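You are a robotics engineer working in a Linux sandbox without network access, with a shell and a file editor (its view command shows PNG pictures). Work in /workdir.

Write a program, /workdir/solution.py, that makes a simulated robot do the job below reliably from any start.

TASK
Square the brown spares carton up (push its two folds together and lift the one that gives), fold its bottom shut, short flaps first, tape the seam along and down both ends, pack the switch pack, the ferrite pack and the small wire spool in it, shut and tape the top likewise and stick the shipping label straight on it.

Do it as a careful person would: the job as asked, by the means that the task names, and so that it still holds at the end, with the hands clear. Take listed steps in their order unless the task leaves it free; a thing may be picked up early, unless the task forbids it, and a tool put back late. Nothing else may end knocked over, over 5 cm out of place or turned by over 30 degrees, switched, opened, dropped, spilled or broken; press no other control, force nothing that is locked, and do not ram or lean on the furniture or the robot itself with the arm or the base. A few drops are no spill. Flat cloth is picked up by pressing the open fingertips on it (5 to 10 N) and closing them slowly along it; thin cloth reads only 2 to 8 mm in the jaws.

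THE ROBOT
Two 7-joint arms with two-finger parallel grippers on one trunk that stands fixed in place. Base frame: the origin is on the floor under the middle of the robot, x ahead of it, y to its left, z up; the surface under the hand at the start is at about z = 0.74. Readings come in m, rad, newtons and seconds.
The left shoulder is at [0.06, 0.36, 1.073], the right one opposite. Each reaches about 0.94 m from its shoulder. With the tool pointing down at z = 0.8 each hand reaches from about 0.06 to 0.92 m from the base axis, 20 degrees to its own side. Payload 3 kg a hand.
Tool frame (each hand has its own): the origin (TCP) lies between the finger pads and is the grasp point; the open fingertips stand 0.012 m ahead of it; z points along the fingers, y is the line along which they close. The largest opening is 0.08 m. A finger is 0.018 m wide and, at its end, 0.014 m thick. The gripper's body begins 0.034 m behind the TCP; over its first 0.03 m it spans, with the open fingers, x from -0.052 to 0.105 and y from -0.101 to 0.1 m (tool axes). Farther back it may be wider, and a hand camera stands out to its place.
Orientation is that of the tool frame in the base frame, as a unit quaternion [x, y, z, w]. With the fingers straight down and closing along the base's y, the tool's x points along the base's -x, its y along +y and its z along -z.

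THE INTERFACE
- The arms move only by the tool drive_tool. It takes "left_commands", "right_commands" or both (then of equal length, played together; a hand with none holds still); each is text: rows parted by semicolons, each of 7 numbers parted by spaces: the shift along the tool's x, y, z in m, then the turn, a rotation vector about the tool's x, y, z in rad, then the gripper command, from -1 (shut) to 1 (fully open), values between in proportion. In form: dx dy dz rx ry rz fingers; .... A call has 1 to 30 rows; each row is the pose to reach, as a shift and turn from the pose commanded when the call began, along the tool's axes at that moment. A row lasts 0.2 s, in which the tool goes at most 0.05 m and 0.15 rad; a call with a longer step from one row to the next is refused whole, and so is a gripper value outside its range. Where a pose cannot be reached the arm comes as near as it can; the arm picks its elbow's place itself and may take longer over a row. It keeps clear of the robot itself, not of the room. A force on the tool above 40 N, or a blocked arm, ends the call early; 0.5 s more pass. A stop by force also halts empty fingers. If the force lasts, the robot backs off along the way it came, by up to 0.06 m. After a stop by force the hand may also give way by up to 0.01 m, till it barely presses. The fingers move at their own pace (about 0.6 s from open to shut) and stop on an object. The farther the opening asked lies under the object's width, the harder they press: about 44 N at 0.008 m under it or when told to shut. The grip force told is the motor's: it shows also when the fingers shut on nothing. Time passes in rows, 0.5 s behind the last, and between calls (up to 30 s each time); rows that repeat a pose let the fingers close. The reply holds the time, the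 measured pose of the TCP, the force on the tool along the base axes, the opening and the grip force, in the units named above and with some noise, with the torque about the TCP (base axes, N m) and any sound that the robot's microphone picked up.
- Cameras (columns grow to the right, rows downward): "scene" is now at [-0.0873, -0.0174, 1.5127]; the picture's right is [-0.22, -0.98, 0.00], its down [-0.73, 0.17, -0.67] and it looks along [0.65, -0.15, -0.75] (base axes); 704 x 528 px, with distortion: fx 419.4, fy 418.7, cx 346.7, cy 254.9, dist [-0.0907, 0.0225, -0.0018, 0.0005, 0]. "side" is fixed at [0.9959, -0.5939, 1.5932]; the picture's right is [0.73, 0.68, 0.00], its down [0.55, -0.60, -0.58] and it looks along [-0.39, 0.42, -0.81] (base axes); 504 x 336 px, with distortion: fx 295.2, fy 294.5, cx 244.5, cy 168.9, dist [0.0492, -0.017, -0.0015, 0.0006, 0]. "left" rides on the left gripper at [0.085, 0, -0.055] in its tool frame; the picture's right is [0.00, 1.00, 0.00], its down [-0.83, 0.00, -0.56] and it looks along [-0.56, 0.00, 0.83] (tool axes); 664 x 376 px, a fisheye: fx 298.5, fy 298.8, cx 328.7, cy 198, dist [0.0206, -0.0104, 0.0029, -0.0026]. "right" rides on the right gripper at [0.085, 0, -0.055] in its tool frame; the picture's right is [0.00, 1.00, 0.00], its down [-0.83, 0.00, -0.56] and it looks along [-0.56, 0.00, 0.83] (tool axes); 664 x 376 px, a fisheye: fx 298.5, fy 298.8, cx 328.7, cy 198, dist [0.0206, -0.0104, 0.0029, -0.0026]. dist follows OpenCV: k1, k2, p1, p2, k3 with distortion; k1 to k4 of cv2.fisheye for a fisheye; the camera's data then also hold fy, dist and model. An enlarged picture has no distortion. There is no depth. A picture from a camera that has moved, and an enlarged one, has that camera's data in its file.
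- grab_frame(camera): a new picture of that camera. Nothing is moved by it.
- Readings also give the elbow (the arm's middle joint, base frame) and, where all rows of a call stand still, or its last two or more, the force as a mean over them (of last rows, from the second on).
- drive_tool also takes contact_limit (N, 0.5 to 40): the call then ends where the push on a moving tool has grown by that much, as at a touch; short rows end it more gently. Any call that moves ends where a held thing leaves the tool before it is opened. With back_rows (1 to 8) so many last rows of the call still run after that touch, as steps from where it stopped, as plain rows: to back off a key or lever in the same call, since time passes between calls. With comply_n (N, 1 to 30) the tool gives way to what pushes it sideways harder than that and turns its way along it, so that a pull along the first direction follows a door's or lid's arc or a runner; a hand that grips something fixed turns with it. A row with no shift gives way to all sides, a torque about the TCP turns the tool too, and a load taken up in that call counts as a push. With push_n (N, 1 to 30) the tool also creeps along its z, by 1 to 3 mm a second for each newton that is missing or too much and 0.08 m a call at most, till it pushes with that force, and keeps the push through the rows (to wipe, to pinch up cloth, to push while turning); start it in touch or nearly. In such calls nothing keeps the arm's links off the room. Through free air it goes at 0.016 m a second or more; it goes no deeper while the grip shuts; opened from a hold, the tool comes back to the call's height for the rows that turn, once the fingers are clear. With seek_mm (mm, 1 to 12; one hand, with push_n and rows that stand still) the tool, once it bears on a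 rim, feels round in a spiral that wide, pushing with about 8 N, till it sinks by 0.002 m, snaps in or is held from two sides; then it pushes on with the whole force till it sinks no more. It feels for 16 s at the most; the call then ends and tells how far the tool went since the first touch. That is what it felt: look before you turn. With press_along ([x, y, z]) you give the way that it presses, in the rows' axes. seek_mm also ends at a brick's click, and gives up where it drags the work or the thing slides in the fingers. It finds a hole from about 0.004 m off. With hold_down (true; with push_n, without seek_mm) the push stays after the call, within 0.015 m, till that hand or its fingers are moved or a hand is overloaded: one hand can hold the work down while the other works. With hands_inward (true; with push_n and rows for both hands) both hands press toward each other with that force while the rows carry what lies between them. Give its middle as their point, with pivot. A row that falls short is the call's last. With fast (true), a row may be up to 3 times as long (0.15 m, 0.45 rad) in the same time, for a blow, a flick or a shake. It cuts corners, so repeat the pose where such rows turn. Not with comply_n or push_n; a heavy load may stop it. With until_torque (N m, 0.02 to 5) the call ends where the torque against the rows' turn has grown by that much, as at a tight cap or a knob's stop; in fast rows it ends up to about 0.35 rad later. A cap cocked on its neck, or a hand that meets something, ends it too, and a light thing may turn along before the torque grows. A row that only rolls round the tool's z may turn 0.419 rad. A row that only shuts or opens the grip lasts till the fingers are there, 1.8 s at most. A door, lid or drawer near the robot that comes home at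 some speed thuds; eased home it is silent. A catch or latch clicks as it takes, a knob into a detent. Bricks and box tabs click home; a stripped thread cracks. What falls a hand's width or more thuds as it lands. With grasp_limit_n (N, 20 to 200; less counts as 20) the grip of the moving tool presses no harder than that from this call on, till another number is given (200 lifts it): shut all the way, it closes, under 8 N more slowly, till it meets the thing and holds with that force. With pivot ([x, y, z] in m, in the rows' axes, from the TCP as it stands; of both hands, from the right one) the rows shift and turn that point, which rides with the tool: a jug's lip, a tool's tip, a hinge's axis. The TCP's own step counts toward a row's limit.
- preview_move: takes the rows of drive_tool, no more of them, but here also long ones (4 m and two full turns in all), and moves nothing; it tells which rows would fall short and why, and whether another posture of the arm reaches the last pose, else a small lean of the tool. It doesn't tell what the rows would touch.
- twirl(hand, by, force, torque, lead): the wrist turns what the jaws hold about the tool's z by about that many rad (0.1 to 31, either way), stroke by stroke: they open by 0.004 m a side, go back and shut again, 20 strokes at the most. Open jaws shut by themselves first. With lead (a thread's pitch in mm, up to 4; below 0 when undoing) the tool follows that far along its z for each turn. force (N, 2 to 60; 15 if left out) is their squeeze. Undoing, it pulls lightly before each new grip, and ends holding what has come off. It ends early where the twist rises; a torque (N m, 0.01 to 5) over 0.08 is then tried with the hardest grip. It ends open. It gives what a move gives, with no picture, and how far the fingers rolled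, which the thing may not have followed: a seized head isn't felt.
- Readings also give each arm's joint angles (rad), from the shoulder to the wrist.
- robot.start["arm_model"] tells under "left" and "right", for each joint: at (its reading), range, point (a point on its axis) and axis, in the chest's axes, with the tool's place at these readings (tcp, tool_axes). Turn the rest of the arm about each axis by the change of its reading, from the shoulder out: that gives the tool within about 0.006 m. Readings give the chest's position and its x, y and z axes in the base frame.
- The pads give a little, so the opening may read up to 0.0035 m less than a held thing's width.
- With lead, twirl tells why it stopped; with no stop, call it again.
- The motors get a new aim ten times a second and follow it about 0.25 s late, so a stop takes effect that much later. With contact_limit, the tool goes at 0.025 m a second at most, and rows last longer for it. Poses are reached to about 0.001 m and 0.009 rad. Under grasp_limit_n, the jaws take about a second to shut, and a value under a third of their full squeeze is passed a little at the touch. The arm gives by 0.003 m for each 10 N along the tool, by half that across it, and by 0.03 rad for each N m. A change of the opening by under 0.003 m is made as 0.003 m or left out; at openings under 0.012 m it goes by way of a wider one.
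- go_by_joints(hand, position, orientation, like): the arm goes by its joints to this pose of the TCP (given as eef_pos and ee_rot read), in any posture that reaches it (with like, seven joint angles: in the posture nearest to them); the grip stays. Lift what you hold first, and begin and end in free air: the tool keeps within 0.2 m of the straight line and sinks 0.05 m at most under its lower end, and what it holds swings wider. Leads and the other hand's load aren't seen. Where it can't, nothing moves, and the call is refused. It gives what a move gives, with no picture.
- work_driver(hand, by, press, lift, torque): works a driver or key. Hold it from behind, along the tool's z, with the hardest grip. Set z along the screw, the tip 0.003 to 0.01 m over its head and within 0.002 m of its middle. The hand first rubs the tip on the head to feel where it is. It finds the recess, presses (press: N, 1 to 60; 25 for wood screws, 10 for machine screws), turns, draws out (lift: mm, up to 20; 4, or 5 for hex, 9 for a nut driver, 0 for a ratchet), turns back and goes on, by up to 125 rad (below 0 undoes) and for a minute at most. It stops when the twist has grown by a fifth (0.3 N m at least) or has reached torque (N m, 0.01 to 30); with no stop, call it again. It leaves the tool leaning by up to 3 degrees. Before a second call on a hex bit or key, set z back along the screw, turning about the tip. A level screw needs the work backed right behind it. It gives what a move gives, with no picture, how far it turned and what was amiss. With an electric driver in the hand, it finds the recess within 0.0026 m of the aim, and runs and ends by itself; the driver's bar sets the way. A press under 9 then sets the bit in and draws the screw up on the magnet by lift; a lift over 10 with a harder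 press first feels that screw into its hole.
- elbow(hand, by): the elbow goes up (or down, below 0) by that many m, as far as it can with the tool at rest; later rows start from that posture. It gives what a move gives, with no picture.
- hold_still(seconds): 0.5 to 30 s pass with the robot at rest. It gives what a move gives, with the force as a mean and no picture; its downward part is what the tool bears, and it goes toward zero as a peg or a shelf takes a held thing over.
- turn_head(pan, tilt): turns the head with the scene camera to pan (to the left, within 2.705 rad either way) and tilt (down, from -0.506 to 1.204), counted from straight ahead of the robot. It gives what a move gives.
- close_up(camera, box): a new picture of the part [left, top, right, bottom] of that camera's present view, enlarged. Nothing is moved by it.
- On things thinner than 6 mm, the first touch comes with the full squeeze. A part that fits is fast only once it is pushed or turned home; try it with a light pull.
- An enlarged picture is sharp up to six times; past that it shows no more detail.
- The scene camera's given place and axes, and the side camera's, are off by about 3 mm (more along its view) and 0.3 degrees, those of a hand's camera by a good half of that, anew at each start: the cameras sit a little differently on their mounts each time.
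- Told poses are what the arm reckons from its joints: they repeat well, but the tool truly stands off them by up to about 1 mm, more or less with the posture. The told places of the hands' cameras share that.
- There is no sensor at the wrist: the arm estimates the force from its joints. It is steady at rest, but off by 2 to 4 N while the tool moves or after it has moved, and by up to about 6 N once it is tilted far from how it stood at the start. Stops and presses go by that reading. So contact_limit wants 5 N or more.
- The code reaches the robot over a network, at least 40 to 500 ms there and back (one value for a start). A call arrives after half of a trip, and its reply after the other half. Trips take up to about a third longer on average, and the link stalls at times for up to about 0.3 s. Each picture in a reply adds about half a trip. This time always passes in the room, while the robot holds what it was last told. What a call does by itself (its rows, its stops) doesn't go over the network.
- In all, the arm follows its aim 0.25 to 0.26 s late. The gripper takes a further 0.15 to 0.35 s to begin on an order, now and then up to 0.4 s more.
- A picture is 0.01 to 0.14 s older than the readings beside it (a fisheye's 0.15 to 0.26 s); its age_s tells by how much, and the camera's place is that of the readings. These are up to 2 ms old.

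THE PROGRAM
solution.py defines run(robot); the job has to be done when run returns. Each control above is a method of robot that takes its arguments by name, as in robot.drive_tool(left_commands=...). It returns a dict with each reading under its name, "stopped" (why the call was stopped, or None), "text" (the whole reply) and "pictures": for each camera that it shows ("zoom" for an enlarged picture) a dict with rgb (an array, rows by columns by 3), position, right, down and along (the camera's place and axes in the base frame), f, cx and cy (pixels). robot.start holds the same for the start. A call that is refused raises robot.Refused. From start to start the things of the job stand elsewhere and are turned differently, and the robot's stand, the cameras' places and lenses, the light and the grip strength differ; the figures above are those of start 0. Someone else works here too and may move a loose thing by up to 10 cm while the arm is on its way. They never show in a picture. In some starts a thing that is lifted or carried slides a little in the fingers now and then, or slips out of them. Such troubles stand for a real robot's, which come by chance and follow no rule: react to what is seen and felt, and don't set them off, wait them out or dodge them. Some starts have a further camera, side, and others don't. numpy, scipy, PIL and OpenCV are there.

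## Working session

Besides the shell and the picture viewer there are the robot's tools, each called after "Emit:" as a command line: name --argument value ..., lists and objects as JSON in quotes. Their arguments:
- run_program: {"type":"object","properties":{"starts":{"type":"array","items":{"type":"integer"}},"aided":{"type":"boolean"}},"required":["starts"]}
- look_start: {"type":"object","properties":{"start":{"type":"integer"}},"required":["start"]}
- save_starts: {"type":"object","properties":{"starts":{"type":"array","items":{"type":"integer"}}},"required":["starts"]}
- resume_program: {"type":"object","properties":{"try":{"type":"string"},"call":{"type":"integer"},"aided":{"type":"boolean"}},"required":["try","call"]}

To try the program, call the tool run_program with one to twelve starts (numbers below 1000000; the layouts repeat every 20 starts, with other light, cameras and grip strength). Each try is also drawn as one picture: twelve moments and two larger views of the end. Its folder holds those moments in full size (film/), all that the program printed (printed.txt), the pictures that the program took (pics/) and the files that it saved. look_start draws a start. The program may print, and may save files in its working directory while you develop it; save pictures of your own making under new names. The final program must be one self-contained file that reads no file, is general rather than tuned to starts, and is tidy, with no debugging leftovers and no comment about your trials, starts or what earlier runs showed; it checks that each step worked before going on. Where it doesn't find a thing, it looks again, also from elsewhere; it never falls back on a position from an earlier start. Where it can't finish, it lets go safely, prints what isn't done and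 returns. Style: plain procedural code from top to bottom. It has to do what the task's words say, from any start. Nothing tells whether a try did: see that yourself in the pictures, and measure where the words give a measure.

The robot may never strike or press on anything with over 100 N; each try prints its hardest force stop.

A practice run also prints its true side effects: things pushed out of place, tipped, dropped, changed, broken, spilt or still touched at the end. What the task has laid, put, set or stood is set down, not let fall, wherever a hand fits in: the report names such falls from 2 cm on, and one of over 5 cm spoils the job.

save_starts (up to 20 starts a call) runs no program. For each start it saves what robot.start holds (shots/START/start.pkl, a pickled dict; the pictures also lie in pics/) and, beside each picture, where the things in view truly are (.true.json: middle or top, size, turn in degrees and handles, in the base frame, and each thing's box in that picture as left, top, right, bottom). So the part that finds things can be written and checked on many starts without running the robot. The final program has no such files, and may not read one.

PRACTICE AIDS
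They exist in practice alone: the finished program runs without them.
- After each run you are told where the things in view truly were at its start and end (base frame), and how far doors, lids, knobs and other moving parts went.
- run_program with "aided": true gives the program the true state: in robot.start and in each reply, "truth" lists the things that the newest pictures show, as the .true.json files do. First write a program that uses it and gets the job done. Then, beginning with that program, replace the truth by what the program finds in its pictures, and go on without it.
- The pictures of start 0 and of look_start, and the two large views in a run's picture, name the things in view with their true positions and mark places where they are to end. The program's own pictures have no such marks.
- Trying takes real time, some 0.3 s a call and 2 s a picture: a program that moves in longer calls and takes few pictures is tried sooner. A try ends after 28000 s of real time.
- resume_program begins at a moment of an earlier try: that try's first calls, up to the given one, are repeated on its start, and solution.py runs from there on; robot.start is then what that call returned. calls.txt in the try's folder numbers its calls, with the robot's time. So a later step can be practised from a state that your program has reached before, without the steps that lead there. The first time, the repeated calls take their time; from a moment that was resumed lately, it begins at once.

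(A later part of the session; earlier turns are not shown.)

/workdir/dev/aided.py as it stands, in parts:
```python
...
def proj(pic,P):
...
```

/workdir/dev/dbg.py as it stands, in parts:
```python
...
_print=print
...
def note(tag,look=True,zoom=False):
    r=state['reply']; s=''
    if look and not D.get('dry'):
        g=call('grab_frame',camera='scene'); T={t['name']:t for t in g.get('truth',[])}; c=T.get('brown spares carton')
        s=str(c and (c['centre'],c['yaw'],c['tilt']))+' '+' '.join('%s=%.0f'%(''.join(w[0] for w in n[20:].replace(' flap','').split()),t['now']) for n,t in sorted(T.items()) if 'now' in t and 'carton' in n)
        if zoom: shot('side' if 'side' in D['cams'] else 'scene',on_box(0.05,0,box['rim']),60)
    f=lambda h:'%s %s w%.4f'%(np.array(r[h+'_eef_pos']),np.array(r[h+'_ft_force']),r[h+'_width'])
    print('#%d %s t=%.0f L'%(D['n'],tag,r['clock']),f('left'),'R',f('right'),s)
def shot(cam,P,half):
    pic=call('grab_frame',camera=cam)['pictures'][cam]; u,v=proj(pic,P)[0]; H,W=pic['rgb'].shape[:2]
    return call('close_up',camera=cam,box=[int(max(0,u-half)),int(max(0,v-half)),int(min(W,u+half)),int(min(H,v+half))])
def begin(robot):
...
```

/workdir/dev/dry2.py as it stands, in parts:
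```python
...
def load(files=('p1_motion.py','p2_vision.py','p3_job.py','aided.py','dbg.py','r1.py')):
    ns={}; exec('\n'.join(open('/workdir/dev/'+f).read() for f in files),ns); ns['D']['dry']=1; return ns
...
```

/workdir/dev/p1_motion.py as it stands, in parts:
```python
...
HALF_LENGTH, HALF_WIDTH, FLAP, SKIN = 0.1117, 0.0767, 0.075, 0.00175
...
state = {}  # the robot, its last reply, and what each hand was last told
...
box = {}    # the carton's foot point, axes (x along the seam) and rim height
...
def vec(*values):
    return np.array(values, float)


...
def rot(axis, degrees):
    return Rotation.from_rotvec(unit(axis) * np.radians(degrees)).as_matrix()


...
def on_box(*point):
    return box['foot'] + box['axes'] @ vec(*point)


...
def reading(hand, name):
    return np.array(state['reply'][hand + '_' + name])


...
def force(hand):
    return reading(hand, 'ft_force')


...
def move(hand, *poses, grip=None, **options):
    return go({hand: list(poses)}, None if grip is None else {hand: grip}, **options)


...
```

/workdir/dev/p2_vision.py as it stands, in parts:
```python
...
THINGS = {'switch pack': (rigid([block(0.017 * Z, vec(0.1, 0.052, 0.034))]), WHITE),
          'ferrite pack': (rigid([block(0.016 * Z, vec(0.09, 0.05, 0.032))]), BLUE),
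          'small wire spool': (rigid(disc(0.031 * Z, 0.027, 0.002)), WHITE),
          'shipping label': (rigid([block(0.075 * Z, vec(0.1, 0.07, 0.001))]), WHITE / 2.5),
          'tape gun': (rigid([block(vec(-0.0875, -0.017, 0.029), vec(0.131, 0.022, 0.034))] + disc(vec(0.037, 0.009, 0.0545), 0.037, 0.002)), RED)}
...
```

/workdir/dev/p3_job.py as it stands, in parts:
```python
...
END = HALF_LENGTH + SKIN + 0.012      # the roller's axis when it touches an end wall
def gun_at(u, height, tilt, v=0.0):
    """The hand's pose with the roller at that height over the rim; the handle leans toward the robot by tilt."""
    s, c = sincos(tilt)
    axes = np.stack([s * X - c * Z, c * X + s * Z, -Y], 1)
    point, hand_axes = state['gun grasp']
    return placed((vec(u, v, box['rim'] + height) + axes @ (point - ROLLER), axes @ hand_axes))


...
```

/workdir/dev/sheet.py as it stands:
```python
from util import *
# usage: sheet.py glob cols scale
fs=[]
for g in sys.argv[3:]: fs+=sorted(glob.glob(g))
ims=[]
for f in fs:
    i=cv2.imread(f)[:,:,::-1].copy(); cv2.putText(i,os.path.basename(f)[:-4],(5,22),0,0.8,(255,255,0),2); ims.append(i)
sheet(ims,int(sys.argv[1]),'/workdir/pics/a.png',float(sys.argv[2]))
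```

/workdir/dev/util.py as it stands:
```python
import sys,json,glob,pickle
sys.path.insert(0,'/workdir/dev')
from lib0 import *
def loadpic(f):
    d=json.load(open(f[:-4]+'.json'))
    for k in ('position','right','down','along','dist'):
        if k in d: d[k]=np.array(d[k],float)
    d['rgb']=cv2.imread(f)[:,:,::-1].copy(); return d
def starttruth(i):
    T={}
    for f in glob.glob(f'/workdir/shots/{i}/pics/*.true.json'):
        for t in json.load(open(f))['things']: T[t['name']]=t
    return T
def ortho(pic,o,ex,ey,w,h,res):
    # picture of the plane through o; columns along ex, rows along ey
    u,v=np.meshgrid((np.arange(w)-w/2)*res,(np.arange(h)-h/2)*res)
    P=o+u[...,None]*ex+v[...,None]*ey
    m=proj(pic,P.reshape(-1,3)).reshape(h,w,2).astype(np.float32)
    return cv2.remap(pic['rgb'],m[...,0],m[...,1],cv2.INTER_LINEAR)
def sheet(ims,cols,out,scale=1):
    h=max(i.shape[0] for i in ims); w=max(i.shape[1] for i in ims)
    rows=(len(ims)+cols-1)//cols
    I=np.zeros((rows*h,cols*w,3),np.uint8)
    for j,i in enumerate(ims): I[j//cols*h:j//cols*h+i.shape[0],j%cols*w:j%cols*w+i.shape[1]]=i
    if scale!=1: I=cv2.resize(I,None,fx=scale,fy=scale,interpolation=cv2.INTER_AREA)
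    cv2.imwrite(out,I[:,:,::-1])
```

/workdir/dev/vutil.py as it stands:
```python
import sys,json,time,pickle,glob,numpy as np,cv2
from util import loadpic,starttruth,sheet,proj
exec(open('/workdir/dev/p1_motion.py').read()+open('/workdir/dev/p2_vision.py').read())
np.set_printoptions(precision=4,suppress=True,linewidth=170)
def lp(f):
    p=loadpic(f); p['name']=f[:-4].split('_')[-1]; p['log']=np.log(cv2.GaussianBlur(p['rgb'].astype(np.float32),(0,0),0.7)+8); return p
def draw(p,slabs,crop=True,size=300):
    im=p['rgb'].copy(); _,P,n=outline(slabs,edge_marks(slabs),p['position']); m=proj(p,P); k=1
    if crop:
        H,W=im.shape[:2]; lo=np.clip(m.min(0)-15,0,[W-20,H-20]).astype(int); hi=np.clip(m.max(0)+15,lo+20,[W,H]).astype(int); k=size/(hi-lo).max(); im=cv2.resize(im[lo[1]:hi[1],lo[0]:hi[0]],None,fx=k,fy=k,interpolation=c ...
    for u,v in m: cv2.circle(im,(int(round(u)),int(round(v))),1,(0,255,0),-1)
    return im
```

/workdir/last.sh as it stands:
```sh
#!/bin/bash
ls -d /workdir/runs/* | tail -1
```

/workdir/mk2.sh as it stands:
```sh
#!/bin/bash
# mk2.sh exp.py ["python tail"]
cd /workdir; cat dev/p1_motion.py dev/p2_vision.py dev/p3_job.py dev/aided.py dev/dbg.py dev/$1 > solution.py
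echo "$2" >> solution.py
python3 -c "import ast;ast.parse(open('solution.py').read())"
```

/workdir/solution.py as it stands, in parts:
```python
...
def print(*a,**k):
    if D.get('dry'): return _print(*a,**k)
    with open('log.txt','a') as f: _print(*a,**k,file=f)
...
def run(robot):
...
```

View /workdir/pics/a.png

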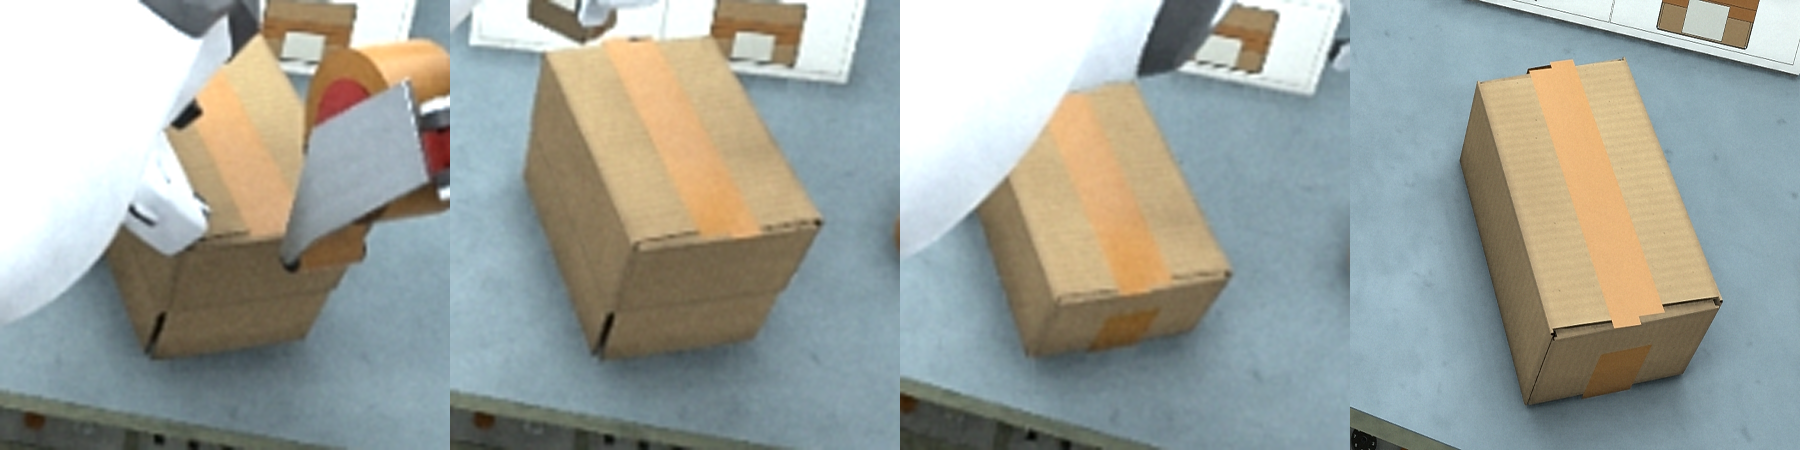

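```bash
cd /workdir/runs; for r in 047 048 049; do echo "=== $r"; d=$(ls -d ${r}_*); python3 - <<E
s=open('$d/solution.py').read()
i=s.rfind('def run(')
j=s.rfind('\ndef ',0,i-5)
print(s[i:][:2200])
E
head -3 $d/calls.txt | cut -c1-100; cut -c1-170 $d/printed.txt | head -40; done 2>&1 | head -170
```

```text
=== 047
def run(robot):
    begin(robot); rim=G['rim']
    top=rim+0.00175+0.012; d=V(0.11,0,0)
    update(); show()
    mv('right',*gunpose(V(-0.095,0,top-0.003),30),step=0.008); show()
    xw=L+0.00175+0.012; b=60
    go({'right':[gunpose(V(-0.11,0,top-0.003),40),gunpose(V(-xw-0.002,0,top+0.002),50),gunpose(V(-xw-0.006,0,rim),b),gunpose(V(-xw-0.004,0,rim-0.012),b)]},step=0.008); show(); joints('right')
    f0=force('right'); zoom('scene',W(-L,0,rim),60)
    for d in (0.002,0,-0.002,-0.004,-0.006,-0.008):
        mv('right',*gunpose(V(-xw-d,0,rim-0.012),b),step=0.005); show(d)
        if force('right')[0]-f0[0]<-5: break
    mv('right',*gunpose(V(-xw-d,0,rim-0.05),b),step=0.008); show(); zoom('scene',W(-L,0,rim),60); look()
    for b in (50,44,40,36,32,28):
        mv('right',*gunpose(V(-xw-d,0,rim-0.05),b),step=0.008); show(b)
    zoom('scene',W(-L,0,rim),60); look()
    mv('right',*gunpose(V(-xw-0.03,0,rim-0.05),b),step=0.008); show(); zoom('scene',W(-L,0,rim),60); in_hand()
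RESUME=('046_start16',138)

1 3.5 s drive_tool
2 5.6 s drive_tool
3 7.5 s drive_tool
  look#139  ([0.569, -0.188, 0.861], 0.0, 90) bb=90 bt=-0 bw=92 fb=90 lb=90 lt=-1 lw=88 rb=90 rw=88
#139  t=219.9 L [0.5279, -0.0454, 0.9237] [-6.3, 3.9, 10.4] 0.08 R [0.4127, -0.0969, 1.0993] [0.8, -0.9, 1.1] 0.022
#140  t=221.7 L [0.5279, -0.0456, 0.9237] [-5.2, 1.9, 10.1] 0.08 R [0.4118, -0.0984, 1.099] [2.0, 1.4, 5.9] 0.022
   >> ['right hand out of reach, approached as far as the arm can: row 18 (row 18: joint 4 at its end (1 is at the shoulder); short by 0.008 m and 0.035 rad)', 'heard: ri
#141  t=226.0 L [0.5294, -0.0446, 0.9237] [-2.1, 2.7, 9.7] 0.08 R [0.304, -0.0985, 1.0434] [1.4, 0.4, -0.7] 0.022
   q right [-1.943, 0.813, 2.197, 3.033, 1.576, 0.813, -0.463] torque [-0.45, 0.45, 0.2] gripF 26.3
   >> ['heard: rip']
#144 0.002 t=228.9 L [0.5296, -0.0447, 0.9237] [-1.0, 2.7, 9.3] 0.08 R [0.2991, -0.0987, 1.0192] [-1.5, 0.6, 2.3] 0.022
#145 0 t=230.2 L [0.5297, -0.0447, 0.9237] [-0.7, 2.9, 9.4] 0.08 R [0.2994, -0.0988, 1.0194] [-2.4, 1.4, 2.9] 0.022
#146 -0.002 t=231.6 L [0.5305, -0.0446, 0.9237] [1.1, 2.2, 9.4] 0.08 R [0.3006, -0.0985, 1.0199] [-2.5, 0.4, 2.6] 0.022
#147 -0.004 t=232.9 L [0.531, -0.0443, 0.9237] [3.1, 1.6, 9.1] 0.08 R [0.3022, -0.0988, 1.0205] [-7.0, 0.2, 5.1] 0.022
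#148  t=235.0 L [0.533, -0.0425, 0.9239] [7.9, 2.7, 8.2] 0.079 R [0.3002, -0.0985, 0.9846] [-12.4, -1.3, 13.8] 0.0251
  look#151  ([0.608, -0.163, 0.861], 13.0, 90) bb=90 bt=-0 bw=92 fb=90 lb=90 lt=-1 lw=88 rb=90 rw=88
#152 50 t=238.2 L [0.5329, -0.0427, 0.9239] [8.3, 2.0, 8.3] 0.0787 R [0.3246, -0.0987, 1.0082] [-12.3, -0.9, 12.5] 0.026
#153 44 t=239.9 L [0.5326, -0.0429, 0.9239] [7.1, 2.2, 9.1] 0.0787 R [0.3415, -0.0982, 1.0208] [-7.9, -1.6, 15.1] 0.0264
#154 40 t=241.4 L [0.5321, -0.0439, 0.9237] [7.9, 0.0, 8.3] 0.079 R [0.3511, -0.0977, 1.0299] [-15.9, -1.8, 21.8] 0.0267
#155 36 t=243.0 L [0.5318, -0.0442, 0.9236] [7.7, -1.0, 8.2] 0.079 R [0.3636, -0.098, 1.0373] [-16.6, -1.7, 26.1] 0.0267
#156 32 t=244.5 L [0.5311, -0.045, 0.9234] [6.7, -0.9, 7.8] 0.0794 R [0.3764, -0.0993, 1.0446] [-17.6, -4.3, 33.2] 0.027
   >> ['stopped in row 3 (right hand): the force on the tool passed its limit at 41 N (the readings are from after the stop); the commanded pose is now the measured one']
#157 STOP t=245.8 L [0.532, -0.0444, 0.9238] [1.7, 2.9, 2.9] 0.08 R [0.3828, -0.0978, 1.0466] [2.3, 0.5, -2.0] 0.0236
  look#158  ([0.662, -0.109, 0.861], 37.0, 90) bb=90 bt=-1 bw=92 fb=90 lb=90 lt=-1 lw=88 rb=90 rw=88
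=== 048
def run(robot):
    begin(robot); rim=G['rim']
    top=rim+0.00175+0.012; d=V(0.06,0,0)
    go({h:(cmd(h)[0]+d,None) for h in HANDS},step=0.015); mv('left',cmd('left')[0]+V(-0.002,0,-0.002),step=0.005); update(); show()
    mv('right',*gunpose(V(-0.095,0,top-0.004),30),step=0.008); gt('top')
    xw=L+0.00175+0.012; b=60
    go({'right':[gunpose(V(-0.11,0,top-0.004),40),gunpose(V(-xw-0.002,0,top+0.002),50),gunpose(V(-xw-0.008,0,rim),b)]},step=0.008); gt('round')
    for z in (-0.01,-0.02,-0.03,-0.04):
        mv('right',*gunpose(V(-xw-0.008,0,rim+z),b),step=0.005); gt(z)
        if force('right')[2]>10: break
    zoom('side',W(-L,0,rim),50); zoom('scene',W(-L,0,rim),50); look()
RESUME=('047_start16',139)

1 3.5 s drive_tool
2 5.6 s drive_tool
3 7.5 s drive_tool
  look#142  ([0.629, -0.187, 0.861], 0.0, 90) bb=90 bt=0 bw=92 fb=90 lb=90 lt=-1 lw=88 rb=90 rw=88
#142  t=223.7 L [0.5877, -0.0447, 0.9236] [-1.7, 2.3, 11.8] 0.08 R [0.4726, -0.0976, 1.0995] [1.7, 0.5, 4.2] 0.022
#144 top F [ 1.4 -0.5  9.5] w 0.022 nominal roller [0.0198 0.0002 0.0119] gun off [0.0012 0.0001 0.0005] 90 [-0.0618 -0.0239  0.0001  0.0001]
   >> ['heard: rip']
#146 round F [ 0.9 -0.1 -0.2] w 0.022 nominal roller [-0.0208  0.0005 -0.0012] gun off [ 0.0016 -0.      0.0004] 90 [ 2.0903 -0.0214  0.0001  0.0004]
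#148 -0.01 F [ 2.4 -0.8 -2.6] w 0.022 nominal roller [-0.0213  0.0003 -0.0115] gun off [0.0022 0.0001 0.0007] 90 [ 2.3283 -0.0211  0.0002  0.0004]
#150 -0.02 F [ 3.2 -0.5 -2. ] w 0.022 nominal roller [-0.0206  0.0002 -0.021 ] gun off [ 0.0014 -0.0007  0.0002] 90 [ 2.2734 -0.0212  0.0005  0.0003]
#152 -0.03 F [ 2.4  0.6 -1.8] w 0.022 nominal roller [-0.0215 -0.0003 -0.0313] gun off [0.0023 0.0008 0.0005] 90 [ 2.3998 -0.0212  0.0004  0.0004]
#154 -0.04 F [ 1.2  1.1 -2.7] w 0.022 nominal roller [-0.021  -0.0004 -0.0404] gun off [ 0.0018 -0.0001 -0.0004] 90 [ 2.3877 -0.0212  0.0004  0.0004]
  look#159  ([0.629, -0.187, 0.861], 0.0, 90) bb=90 bt=0 bw=92 fb=90 lb=90 lt=-1 lw=88 rb=90 rw=88
=== 049
def run(robot):
    begin(robot); rim=G['rim']; xw=L+0.00175+0.012; b=60; z=rim-0.045
    mv('right',*gunpose(V(-xw-0.006,0,z),b),step=0.005); f0=force('right')
    for d in (0.001,-0.001,-0.003,-0.005,-0.007,-0.009):
        mv('right',*gunpose(V(-xw-d,0,z),b),step=0.005); gt(d)
        if force('right')[0]-f0[0]<-6: break
    zoom('scene',W(-L,0,rim),50)
    d+=0.003
    for b in (54,48,44,40,36,32):
        r=mv('right',*gunpose(V(-xw-d,0,z),b),step=0.005); gt(b)
        if np.linalg.norm(force('right'))>14: break
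    zoom('scene',W(-L,0,rim),50); look()
    mv('right',*gunpose(V(-xw-0.03,0,z),b),step=0.008); gt('off')
    mv('right',*gunpose(V(-xw-0.05,-0.05,z+0.02),b),step=0.01); gt('off'); zoom('scene',W(-L,0,rim),50)
RESUME=('048_start16',159)

1 3.5 s drive_tool
2 5.6 s drive_tool
3 7.5 s drive_tool
#162 0.001 F [-1.4 -0.4 -1.7] w 0.022 nominal roller [-0.0155  0.0003 -0.0467] gun off [0.0025 0.0004 0.0001] 90 [ 2.5828 -0.0208  0.0003  0.0004]
   >> ['heard: rip']
#164 -0.001 F [-2.4 -1.6 -0.1] w 0.022 nominal roller [-0.0141 -0.0001 -0.0473] gun off [0.0017 0.0003 0.0004] 90 [ 2.6151 -0.0207  0.0003  0.0006]
#166 -0.003 F [-2.6 -0.2 -1.5] w 0.022 nominal roller [-0.0128 -0.0003 -0.0477] gun off [ 0.0022  0.0004 -0.0003] 90 [ 2.3468 -0.0208  0.0005  0.0009]
#168 -0.005 F [-4.4  0.8 -0.5] w 0.022 nominal roller [-0.0116 -0.     -0.0477] gun off [ 0.0017 -0.0004  0.0004] 90 [ 2.1901 -0.0208  0.0004  0.0011]
#172 54 F [ 0.2 -1.3 -2. ] w 0.022 nominal roller [-0.0112 -0.0003 -0.0462] gun off [ 0.0016 -0.0004 -0.0001] 90 [ 1.8829 -0.0211  0.0005  0.0012]
#174 48 F [-0.6 -1.9 -2. ] w 0.022 nominal roller [-0.0115 -0.0006 -0.046 ] gun off [ 0.0014 -0.0005 -0.0004] 90 [ 1.6015 -0.0215  0.0004  0.0011]
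#176 44 F [ 0.8 -0.8 -2.9] w 0.022 nominal roller [-0.0113 -0.0003 -0.0461] gun off [ 0.0013 -0.0004 -0.0002] 90 [ 1.0376 -0.0221  0.0003  0.0012]
   >> ['heard: snap']
#178 40 F [-1.4 -1.7 -0.6] w 0.022 nominal roller [-0.0119 -0.0008 -0.0464] gun off [ 0.0009 -0.0003  0.0001] 90 [ 0.2321 -0.0231  0.0004  0.0011]
#180 36 F [-2.   0.2 -1.9] w 0.022 nominal roller [-0.0135 -0.0004 -0.0463] gun off [ 0.0018 -0.0004 -0.0004] 90 [-0.3967 -0.0238  0.0004  0.0013]
#182 32 F [-3.  -0.8 -0.5] w 0.0223 nominal roller [-0.0132 -0.0003 -0.0468] gun off [ 0.0012 -0.001  -0.0005] 90 [-0.9256 -0.0244  0.0004  0.0019]
  look#185  ([0.632, -0.186, 0.861], 1.0, 90) bb=90 bt=1 bw=92 fb=90 lb=90 lt=-1 lw=88 rb=90 rw=88
#187 off F [ 2.  -1.3 -2.7] w 0.0223 nominal roller [-0.0428 -0.0001 -0.0456] gun off [ 0.0012 -0.0006 -0.0003] 90 [-0.3545 -0.0238  0.0001  0.002 ]
#189 off F [ 1.3  0.5 -2.2] w 0.0223 nominal roller [-0.0622 -0.0502 -0.0249] gun off [ 0.0005 -0.0007 -0.001 ] 90 [-1.0229 -0.0245  0.0001  0.0018]
```

```bash
cd /workdir; cat > dev/x4.py <<'E'

def say(tag,f0=None):
    f=force('right')-(0 if f0 is None else f0); print('#%d'%D['n'],tag,(f@box['axes']).round(1),'w%.4f'%reading('right','width'))
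def wall_shot(): shot('scene',on_box(-0.11,0,box['rim']-0.02),45)
def run(robot):
    begin(robot)
    try:
        top=SKIN+0.012-0.005; B=BETA
        move('right', gun_at(-0.108, top, 35), gun_at(-END - 0.004, 0.017, 45), gun_at(-END - 0.009, 0, B), gun_at(-END - 0.009, Z0, B), step=0.008); say('round')
        f0=force('right')
        for g in (0.006,0.004,0.002,0.001,0,-0.001,-0.002,-0.003,-0.004,-0.005,-0.006):
            move('right',gun_at(-END-g,Z0,B),step=0.005); say(g,f0)
            if (force('right')-f0)@box['axes'][:,0]<-3: break
        for z in np.arange(Z0-0.008,-0.057,-0.008):
            move('right',gun_at(-END-g,z,B),step=0.005); say('z %.3f'%z,f0)
            if np.linalg.norm(force('right')-f0)>12: break
        wall_shot(); state['heard']=''
        for tilt in (50,46,43,40,37,34,30):
            move('right', gun_at(-END - g - 0.001, z, tilt), step=0.005); say(tilt,f0)
            if 'snap' in state['heard']: break
        move('right', gun_at(-END - 0.03, z, tilt), step=0.008); say('off')
        move('right', gun_at(-END - 0.04, z+0.02, tilt,-0.07), step=0.02); say('off'); wall_shot()
    except Exception as e:
        import traceback; print(traceback.format_exc()[-700:]); _print('FAILED',repr(e)[:200]); note('fail')
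E
./mk2.sh x4.py "RESUME=('063_start36',146);BETA=55;Z0=-0.016"
```

```text
(no output)
```

Emit:
resume_program --try "063_start36" --call 146 --aided true

```text
start 36: the program ran to its end; ended at 292 s after 24 calls; force stops 0; side effects: spares carton back bottom is still touched; spares gun is still touched; picture: runs/065_start36/film.png
truly, at the start (base frame, m): brown spares carton middle [0.479, -0.062, 0.742], turned -93.0 degrees; switch pack middle [0.417, 0.214, 0.757], turned -89.0 degrees; brown spares carton inside top [0.44, -0.059, 0.818], turned -93.0 degrees; ferrite pack middle [0.513, 0.177, 0.756], turned -108.0 degrees; small wire spool middle [0.454, 0.323, 0.756], turned 88.0 degrees; shipping label middle [0.605, 0.289, 0.815], turned -95.0 degrees; brown spares carton back wall middle [0.472, -0.211, 0.751], turned to 178.0 degrees (shut 90.0, open 0.0); brown spares carton back top flap middle [0.555, -0.216, 0.751], turned to 0.0 degrees (shut 90.0, open 0.0); brown spares carton front top flap middle [0.563, -0.066, 0.742], turned to 0.0 degrees (shut 90.0, open 0.0); brown spares carton left wall middle [0.481, -0.026, 0.748], turned to 2.0 degrees (shut 90.0, open 0.0); brown spares carton left top flap middle [0.561, -0.031, 0.748], turned to 0.0 degrees (shut 90.0, open 0.0); brown spares carton back bottom flap middle [0.388, -0.207, 0.751], turned to 0.0 degrees (shut 90.0, open 0.0); brown spares carton front bottom flap middle [0.396, -0.057, 0.742], turned to 0.0 degrees (shut 90.0, open 0.0); brown spares carton left bottom flap middle [0.401, -0.022, 0.748], turned to 0.0 degrees (shut 90.0, open 0.0); label feeder middle [0.638, 0.286, 0.777], turned -95.0 degrees; red tape gun middle [0.55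, -0.449, 0.769], turned 13.0 degrees
truly, at the end (base frame, m): brown spares carton middle [0.546, -0.198, 0.862], turned 23.0 degrees; switch pack middle [0.417, 0.214, 0.757], turned -89.0 degrees; brown spares carton inside top [0.516, -0.127, 0.901], turned 23.0 degrees; ferrite pack middle [0.513, 0.177, 0.756], turned -108.0 degrees; small wire spool middle [0.454, 0.323, 0.756], turned 88.0 degrees; shipping label middle [0.605, 0.289, 0.815], turned -95.0 degrees; brown spares carton back bottom flap middle [0.507, -0.089, 0.907], turned to 90.2 degrees (shut 90.0, open 0.0); red tape gun middle [0.34, -0.27, 1.014], turned 22.0 degrees; brown spares carton back wall middle [0.492, -0.053, 0.861], turned to 92.5 degrees (shut 90.0, open 0.0); brown spares carton left bottom flap middle [0.452, -0.155, 0.903], turned to 89.9 degrees (shut 90.0, open 0.0); brown spares carton front bottom flap middle [0.531, -0.162, 0.907], turned to 90.2 degrees (shut 90.0, open 0.0); brown spares carton left wall middle [0.416, -0.168, 0.861], turned to 87.5 degrees (shut 90.0, open 0.0); brown spares carton back top flap middle [0.493, -0.055, 0.778], turned to 3.0 degrees (shut 90.0, open 0.0); brown spares carton left top flap middle [0.415, -0.169, 0.782], turned to -1.3 degrees (shut 90.0, open 0.0); brown spares carton front top flap middle [0.545, -0.197, 0.778], turned to 1.2 degrees (shut 90.0, open 0.0); carton leaflet middle [0.881, -0.137, 0.873], turned -86.0 degrees
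truly, parts that move: brown spares carton back wall turns from 90 (shut) to 0 (open) degrees: 178 at the start, 45 to 178 on the way, 92.5 at the end; brown spares carton back top flap turns from 90 (shut) to 0 (open) degrees: 0 at the start, -0.7 to 4.8 on the way, 3 at the end; brown spares carton front top flap turns from 90 (shut) to 0 (open) degrees: 0 at the start, -1.6 to 2.5 on the way, 1.2 at the end; brown spares carton left wall turns from 90 (shut) to 0 (open) degrees: 2 at the start, 2 to 135 on the way, 87.5 at the end; brown spares carton left top flap turns from 90 (shut) to 0 (open) degrees: 0 at the start, -1.4 to 0 on the way, -1.3 at the end; brown spares carton back bottom flap turns from 90 (shut) to 0 (open) degrees: 0 at the start, -102.7 to 90.3 on the way, 90.2 at the end; brown spares carton front bottom flap turns from 90 (shut) to 0 (open) degrees: 0 at the start, -103.9 to 90.3 on the way, 90.2 at the end; brown spares carton left bottom flap turns from 90 (shut) to 0 (open) degrees: 0 at the start, 0 to 90.3 on the way, 89.9 at the end
```

```bash
cd /workdir; cat runs/065_start36/log.txt | cut -c1-150 | tr '\n' ';' ; cd dev; python3 sheet.py 2 0.8 '../runs/065_start36/pics/*zoom.png'
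```

```text
   >>#147 ['heard: rip'];#147 round [-2.6  1.3 -4.4] w0.0218;#148 0.006 [-0.1  1.2 -0.9] w0.0218;#149 0.004 [-0.5  1.9 -0.5] w0.0218;#150 0.002 [-0.1  1.2 -0.9] w0.0218;#151 0.001 [-0.4  1.8 -1.2] w0.0218;#152 0 [-0.6  0.4 -0.5] w0.0218;#153 -0.001 [-1.5  0.3 -0.5] w0.0218;#154 -0.002 [-2.8  0.4 -0.2] w0.0218;#155 -0.003 [-3.3 -0.3 -0.1] w0.0218;   >>#156 ['heard: rip'];#156 z -0.024 [-3.  -0.1 -0.1] w0.0218;   >>#157 ['heard: rip'];#157 z -0.032 [-3.7  1.2 -0.1] w0.0218;#158 z -0.040 [-3.3 -0.1  0.1] w0.0218;#159 z -0.048 [-4.1  0.5  0.3] w0.0218;#160 z -0.056 [-3.1 -0.7  0.9] w0.0218;#163 50 [-3.2  0.4  1. ] w0.0218;#164 46 [-2.1  0.9 -0.7] w0.0218;#165 43 [-3.2  0.2  0.1] w0.0218;   >>#166 ['heard: snap'];#166 40 [-3.3  1.1 -1.6] w0.0218;#167 off [-4.1  2.6 -4.5] w0.0218;#168 off [-2.7  1.6 -5.2] w0.0218;
```

View /workdir/pics/a.png

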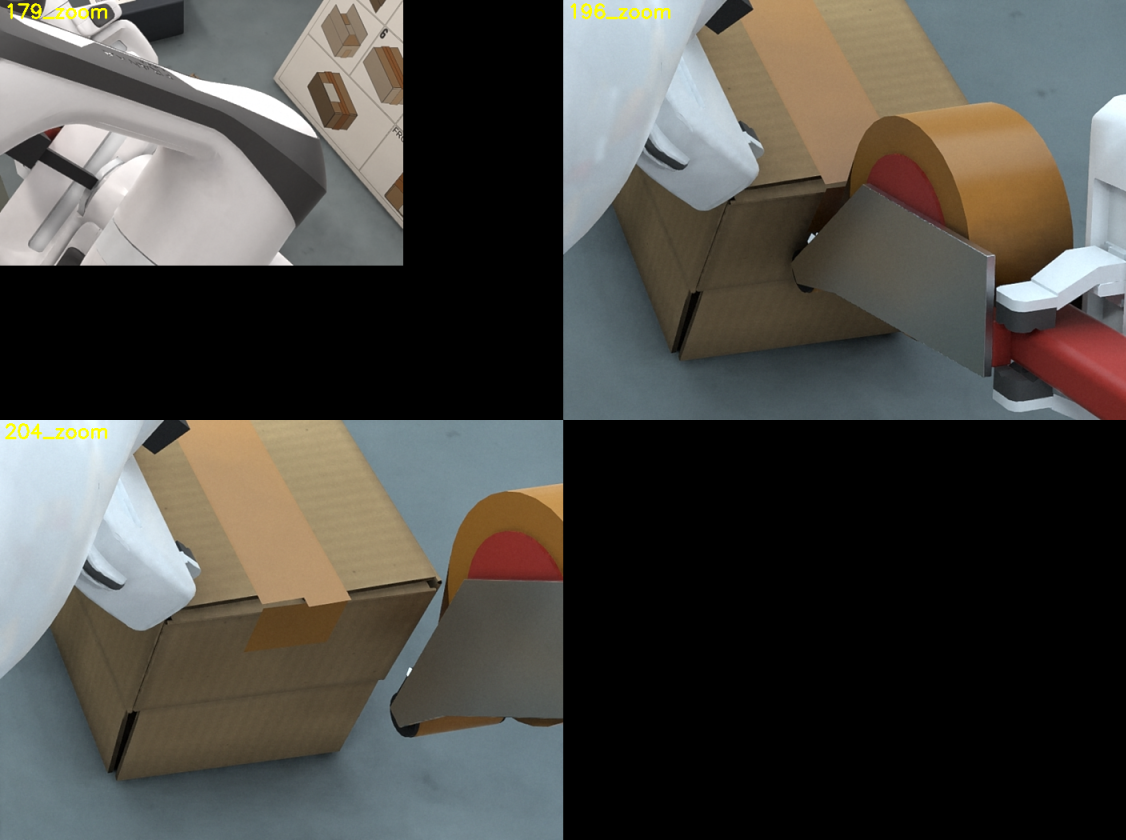

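```bash
cd /workdir/dev; cat > t21.py <<'E'
from vutil import *
def wall(f,foot,yaw,s,rim):
    p=loadpic(f); A=rot(Z,yaw); v,z=np.meshgrid(np.arange(-0.09,0.09,0.0004),np.arange(rim+0.02,rim-0.1,-0.0004))
    P=np.stack([np.full_like(v,s*0.1135),v*s,z],-1)@A.T+foot; m=np.float32(proj(p,P.reshape(-1,3))).reshape(*v.shape,2); im=cv2.remap(p['rgb'],m[...,0],m[...,1],cv2.INTER_CUBIC)
    im=np.clip(im*(130/im[80:250,60:400].mean()),0,255).astype(np.uint8)
    for k in range(0,300,25): im[k,:(20 if k%125==50 else 8)]=255; im[k,220:226]=255
    return im
if __name__=='__main__':
    a=sys.argv[1:]
    cv2.imwrite('/workdir/pics/a.png',np.hstack([wall(glob.glob('/workdir/runs/'+a[i])[0],vec(*eval(a[i+1])[:2],0.74),*eval(a[i+1])[2:]) for i in range(0,len(a),2)])[:,:,::-1])
E
python3 t21.py '065*/pics/204_zoom.png' '0.517,-0.126,23,-1,0.167' '049*/pics/232_zoom.png' '0.633,-0.109,1,-1,0.167' '064*/pics/421_zoom.png' '0.5225,-0.12,25,-1,0.091'
```

```text
(no output)
```

View /workdir/pics/a.png

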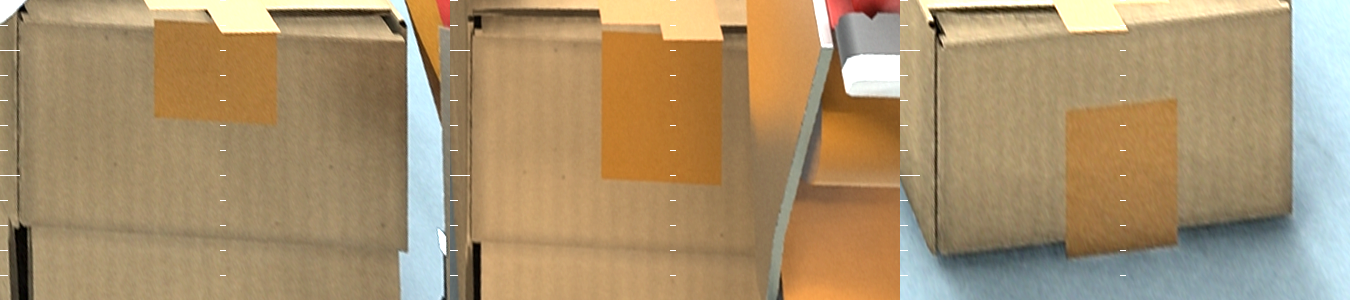

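```bash
cd /workdir; cat > dev/x4.py <<'E'

def say(tag,f0=None):
    f=force('right')-(0 if f0 is None else f0); print(tag,(f@box['axes']).round(1)[[0,2]],state['heard'][7:],end='; '); state['heard']=''
def wall_shot(): shot('scene',on_box(-0.11,0,box['rim']-0.02),45)
_p2=print
def print(*a,**k):
    if not str(a[0]).startswith('   >>'): _p2(*a,**k)
def run(robot):
    begin(robot); state['heard']=''
    try:
        top=SKIN+0.012-0.005; B=55; Z0=-0.016
        move('right', gun_at(-0.108, top, 35), gun_at(-END - 0.004, 0.017, 45), gun_at(-END - 0.009, 0, B), gun_at(-END - 0.009, Z0, B), step=0.008); say('round')
        f0=force('right')
        for g in (0,-0.002,-0.004,-0.006):
            move('right',gun_at(-END-g,Z0,B),step=0.005); say(g,f0)
            if (force('right')-f0)@box['axes'][:,0]<-5: break
        for z in np.arange(Z0-0.004,-0.061,-0.004):
            move('right',gun_at(-END-g,z,B),step=0.005); say('z%.3f'%z,f0)
            if np.linalg.norm(force('right')-f0)>14: break
        for B in (58,61,64):
            move('right',gun_at(-END-g,z,B),step=0.005,slack=0.02); say('B%d'%B,f0)
        for tilt in (55,50,46,43,40,37,34,30):
            move('right', gun_at(-END - g - 0.001, z, tilt), step=0.005); h=state['heard']; say(tilt,f0)
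            if 'snap' in h: break
        move('right', gun_at(-END - 0.03, z, tilt), step=0.008); say('off')
        move('right', gun_at(-END - 0.04, z+0.02, tilt,-0.07), step=0.02); say('off'); wall_shot()
    except Exception as e:
        import traceback; print(traceback.format_exc()[-700:]); _print('FAILED',repr(e)[:200]); note('fail')
E
./mk2.sh x4.py "RESUME=('063_start36',146)"
```

```text
(no output)
```

Emit:
resume_program --try "063_start36" --call 146

```text
start 36: the program ran to its end; ended at 300 s after 28 calls; force stops 0; side effects: spares carton back bottom is still touched; spares gun is still touched; picture: runs/066_start36/film.png
truly, at the start (base frame, m): brown spares carton middle [0.479, -0.062, 0.742], turned -93.0 degrees; switch pack middle [0.417, 0.214, 0.757], turned -89.0 degrees; brown spares carton inside top [0.44, -0.059, 0.818], turned -93.0 degrees; ferrite pack middle [0.513, 0.177, 0.756], turned -108.0 degrees; small wire spool middle [0.454, 0.323, 0.756], turned 88.0 degrees; shipping label middle [0.605, 0.289, 0.815], turned -95.0 degrees; brown spares carton back wall middle [0.472, -0.211, 0.751], turned to 178.0 degrees (shut 90.0, open 0.0); brown spares carton back top flap middle [0.555, -0.216, 0.751], turned to 0.0 degrees (shut 90.0, open 0.0); brown spares carton front top flap middle [0.563, -0.066, 0.742], turned to 0.0 degrees (shut 90.0, open 0.0); brown spares carton left wall middle [0.481, -0.026, 0.748], turned to 2.0 degrees (shut 90.0, open 0.0); brown spares carton left top flap middle [0.561, -0.031, 0.748], turned to 0.0 degrees (shut 90.0, open 0.0); brown spares carton back bottom flap middle [0.388, -0.207, 0.751], turned to 0.0 degrees (shut 90.0, open 0.0); brown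 spares carton front bottom flap middle [0.396, -0.057, 0.742], turned to 0.0 degrees (shut 90.0, open 0.0); brown spares carton left bottom flap middle [0.401, -0.022, 0.748], turned to 0.0 degrees (shut 90.0, open 0.0); label feeder middle [0.638, 0.286, 0.777], turned -95.0 degrees; red tape gun middle [0.55, -0.449, 0.769], turned 13.0 degrees
truly, at the end (base frame, m): brown spares carton middle [0.547, -0.196, 0.862], turned 23.0 degrees; brown spares carton inside top [0.517, -0.125, 0.901], turned 23.0 degrees; shipping label middle [0.605, 0.289, 0.815], turned -95.0 degrees; brown spares carton back bottom flap middle [0.508, -0.087, 0.907], turned to 90.2 degrees (shut 90.0, open 0.0); red tape gun middle [0.34, -0.27, 1.01], turned 22.0 degrees; brown spares carton back wall middle [0.493, -0.052, 0.861], turned to 92.4 degrees (shut 90.0, open 0.0); brown spares carton left bottom flap middle [0.453, -0.154, 0.903], turned to 89.9 degrees (shut 90.0, open 0.0); brown spares carton front bottom flap middle [0.532, -0.161, 0.907], turned to 90.2 degrees (shut 90.0, open 0.0); brown spares carton left wall middle [0.417, -0.168, 0.862], turned to 87.6 degrees (shut 90.0, open 0.0); brown spares carton back top flap middle [0.494, -0.054, 0.778], turned to 2.9 degrees (shut 90.0, open 0.0); brown spares carton left top flap middle [0.416, -0.168, 0.782], turned to -1.3 degrees (shut 90.0, open 0.0); carton leaflet middle [0.881, -0.137, 0.873], turned -86.0 degrees; label feeder middle [0.638, 0.286, 0.777], turned -95.0 degrees
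truly, parts that move: brown spares carton back wall turns from 90 (shut) to 0 (open) degrees: 178 at the start, 92.4 to 178 on the way, 92.4 at the end; brown spares carton back top flap turns from 90 (shut) to 0 (open) degrees: 0 at the start, 0 to 3.4 on the way, 2.9 at the end; brown spares carton front top flap turns from 90 (shut) to 0 (open) degrees: 0 at the start, 0 to 0 on the way, 0 at the end; brown spares carton left wall turns from 90 (shut) to 0 (open) degrees: 2 at the start, 2 to 87.6 on the way, 87.6 at the end; brown spares carton left top flap turns from 90 (shut) to 0 (open) degrees: 0 at the start, -1.3 to 0 on the way, -1.3 at the end; brown spares carton back bottom flap turns from 90 (shut) to 0 (open) degrees: 0 at the start, 0 to 90.3 on the way, 90.2 at the end; brown spares carton front bottom flap turns from 90 (shut) to 0 (open) degrees: 0 at the start, 0 to 90.3 on the way, 90.2 at the end; brown spares carton left bottom flap turns from 90 (shut) to 0 (open) degrees: 0 at the start, 0 to 90 on the way, 89.9 at the end
```

```bash
cd /workdir; d=$(./last.sh); echo $d; cat $d/log.txt; cd dev; python3 t21.py "$(basename $d)/pics/$(ls ../$d/pics | grep zoom.png | tail -1)" '0.517,-0.126,23,-1,0.167'
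```

```text
/workdir/runs/066_start36
round [-2.2 -4.6] rip; 0 [-1.6 -0.8] ; -0.002 [-3.6 -1.3] ; -0.004 [-4.7 -1. ] rip; -0.006 [-6.8  0.5] ; z-0.020 [-6.   2.3] rip; z-0.024 [-5.6  1.8] ; z-0.028 [-5.1  1.6] ; z-0.032 [-4.7  1.4] ; z-0.036 [-4.5  1.3] ; z-0.040 [-6.1  1.2] rip; z-0.044 [-5.1  1.3] ; z-0.048 [-3.8  0.5] ; z-0.052 [-3.8  0.4] ; z-0.056 [-3.9  2.2] ; z-0.060 [-4.2  2. ] ; B58 [-3.1 -0.2] ; B61 [-1.9  1.2] ; B64 [-0.8 -0.5] ; 55 [-4.4  0.4] ; 50 [-3.7  0.3] ; 46 [-3.2 -0.5] ; 43 [-3.  -1.5] ; 40 [-3.5  0.9] snap; off [-2.5 -4.6] ; off [-2.  -5.4] ; ls: cannot access '..//workdir/runs/066_start36/pics': No such file or directory
Traceback (most recent call last):
  File "/workdir/dev/t21.py", line 10, in <module>
    cv2.imwrite('/workdir/pics/a.png',np.hstack([wall(glob.glob('/workdir/runs/'+a[i])[0],vec(*eval(a[i+1])[:2],0.74),*eval(a[i+1])[2:]) for i in range(0,len(a),2)])[:,:,::-1])
                                                 ~~~~^^^^^^^^^^^^^^^^^^^^^^^^^^^^^^^^^^^^^^^^^^^^^^^^^^^^^^^^^^^^^^^^^^^^^^^^^^^^^^^^^^^
  File "/workdir/dev/t21.py", line 3, in wall
    p=loadpic(f); A=rot(Z,yaw); v,z=np.meshgrid(np.arange(-0.09,0.09,0.0004),np.arange(rim+0.02,rim-0.1,-0.0004))
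  File "/workdir/dev/util.py", line 5, in loadpic
    d=json.load(open(f[:-4]+'.json'))
                ~~~~^^^^^^^^^^^^^^^^
FileNotFoundError: [Errno 2] No such file or directory: '/workdir/runs/066_start36/p.json'
```

```bash
cd /workdir/dev; z=$(ls ../runs/066_start36/pics | grep zoom.png | tail -1); python3 t21.py "066*/pics/$z" '0.517,-0.126,23,-1,0.167' '064*/pics/431_right.png' '0.5225,-0.12,25,1,0.091' '064*/pics/427_right.png' '0.5225,-0.12,25,-1,0.091'; python3 - <<'E'
import cv2,numpy as np
a=cv2.imread('/workdir/pics/a.png'); b=cv2.imread('/workdir/runs/064_start36/pics/431_right.png'); c=cv2.imread('/workdir/runs/064_start36/pics/423_zoom.png')
c=cv2.resize(c,(int(c.shape[1]*376/c.shape[0]),376)); r=np.hstack([b,c]); r=np.pad(r,((0,0),(0,max(0,a.shape[1]-r.shape[1])),(0,0)))[:,:a.shape[1]]
cv2.imwrite('/workdir/pics/a.png',np.vstack([a,r]))
E
```

```text
(no output)
```

View /workdir/pics/a.png

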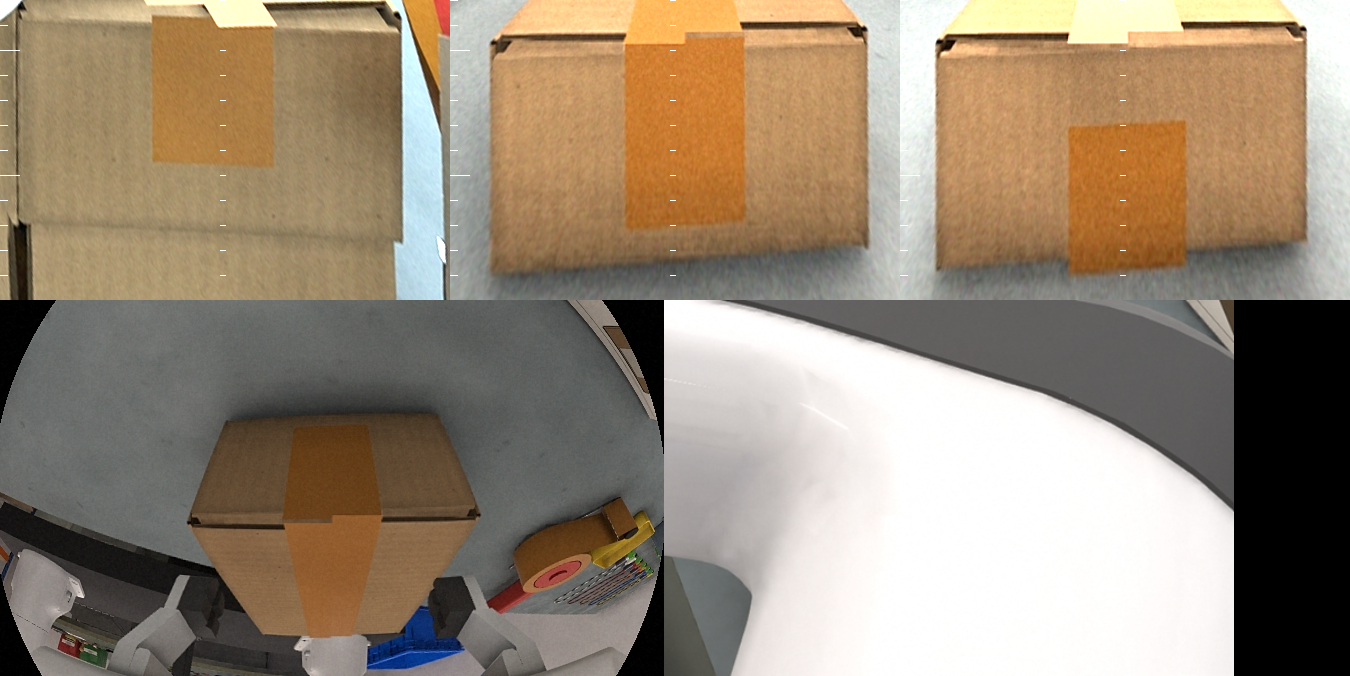

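```bash
cd /workdir
cd dev; cat > t22.py <<'E'
from vutil import *
d='/workdir/runs/063_start36/'; L=pickle.load(open(d+'looks.pkl','rb')); ims=[]
for l,f in zip([l for l in L if l['name']=='switch pack'][2:],('232_left','239_left','241_left')):
    p=lp(d+'pics/'+f+'.png'); ims.append(cv2.resize(draw(p,THINGS['switch pack'][0](l['values']),size=440),(440,300)))
cv2.imwrite('/workdir/pics/a.png',np.hstack(ims)[:,:,::-1])
E
python3 t22.py
```

```text
(no output)
```

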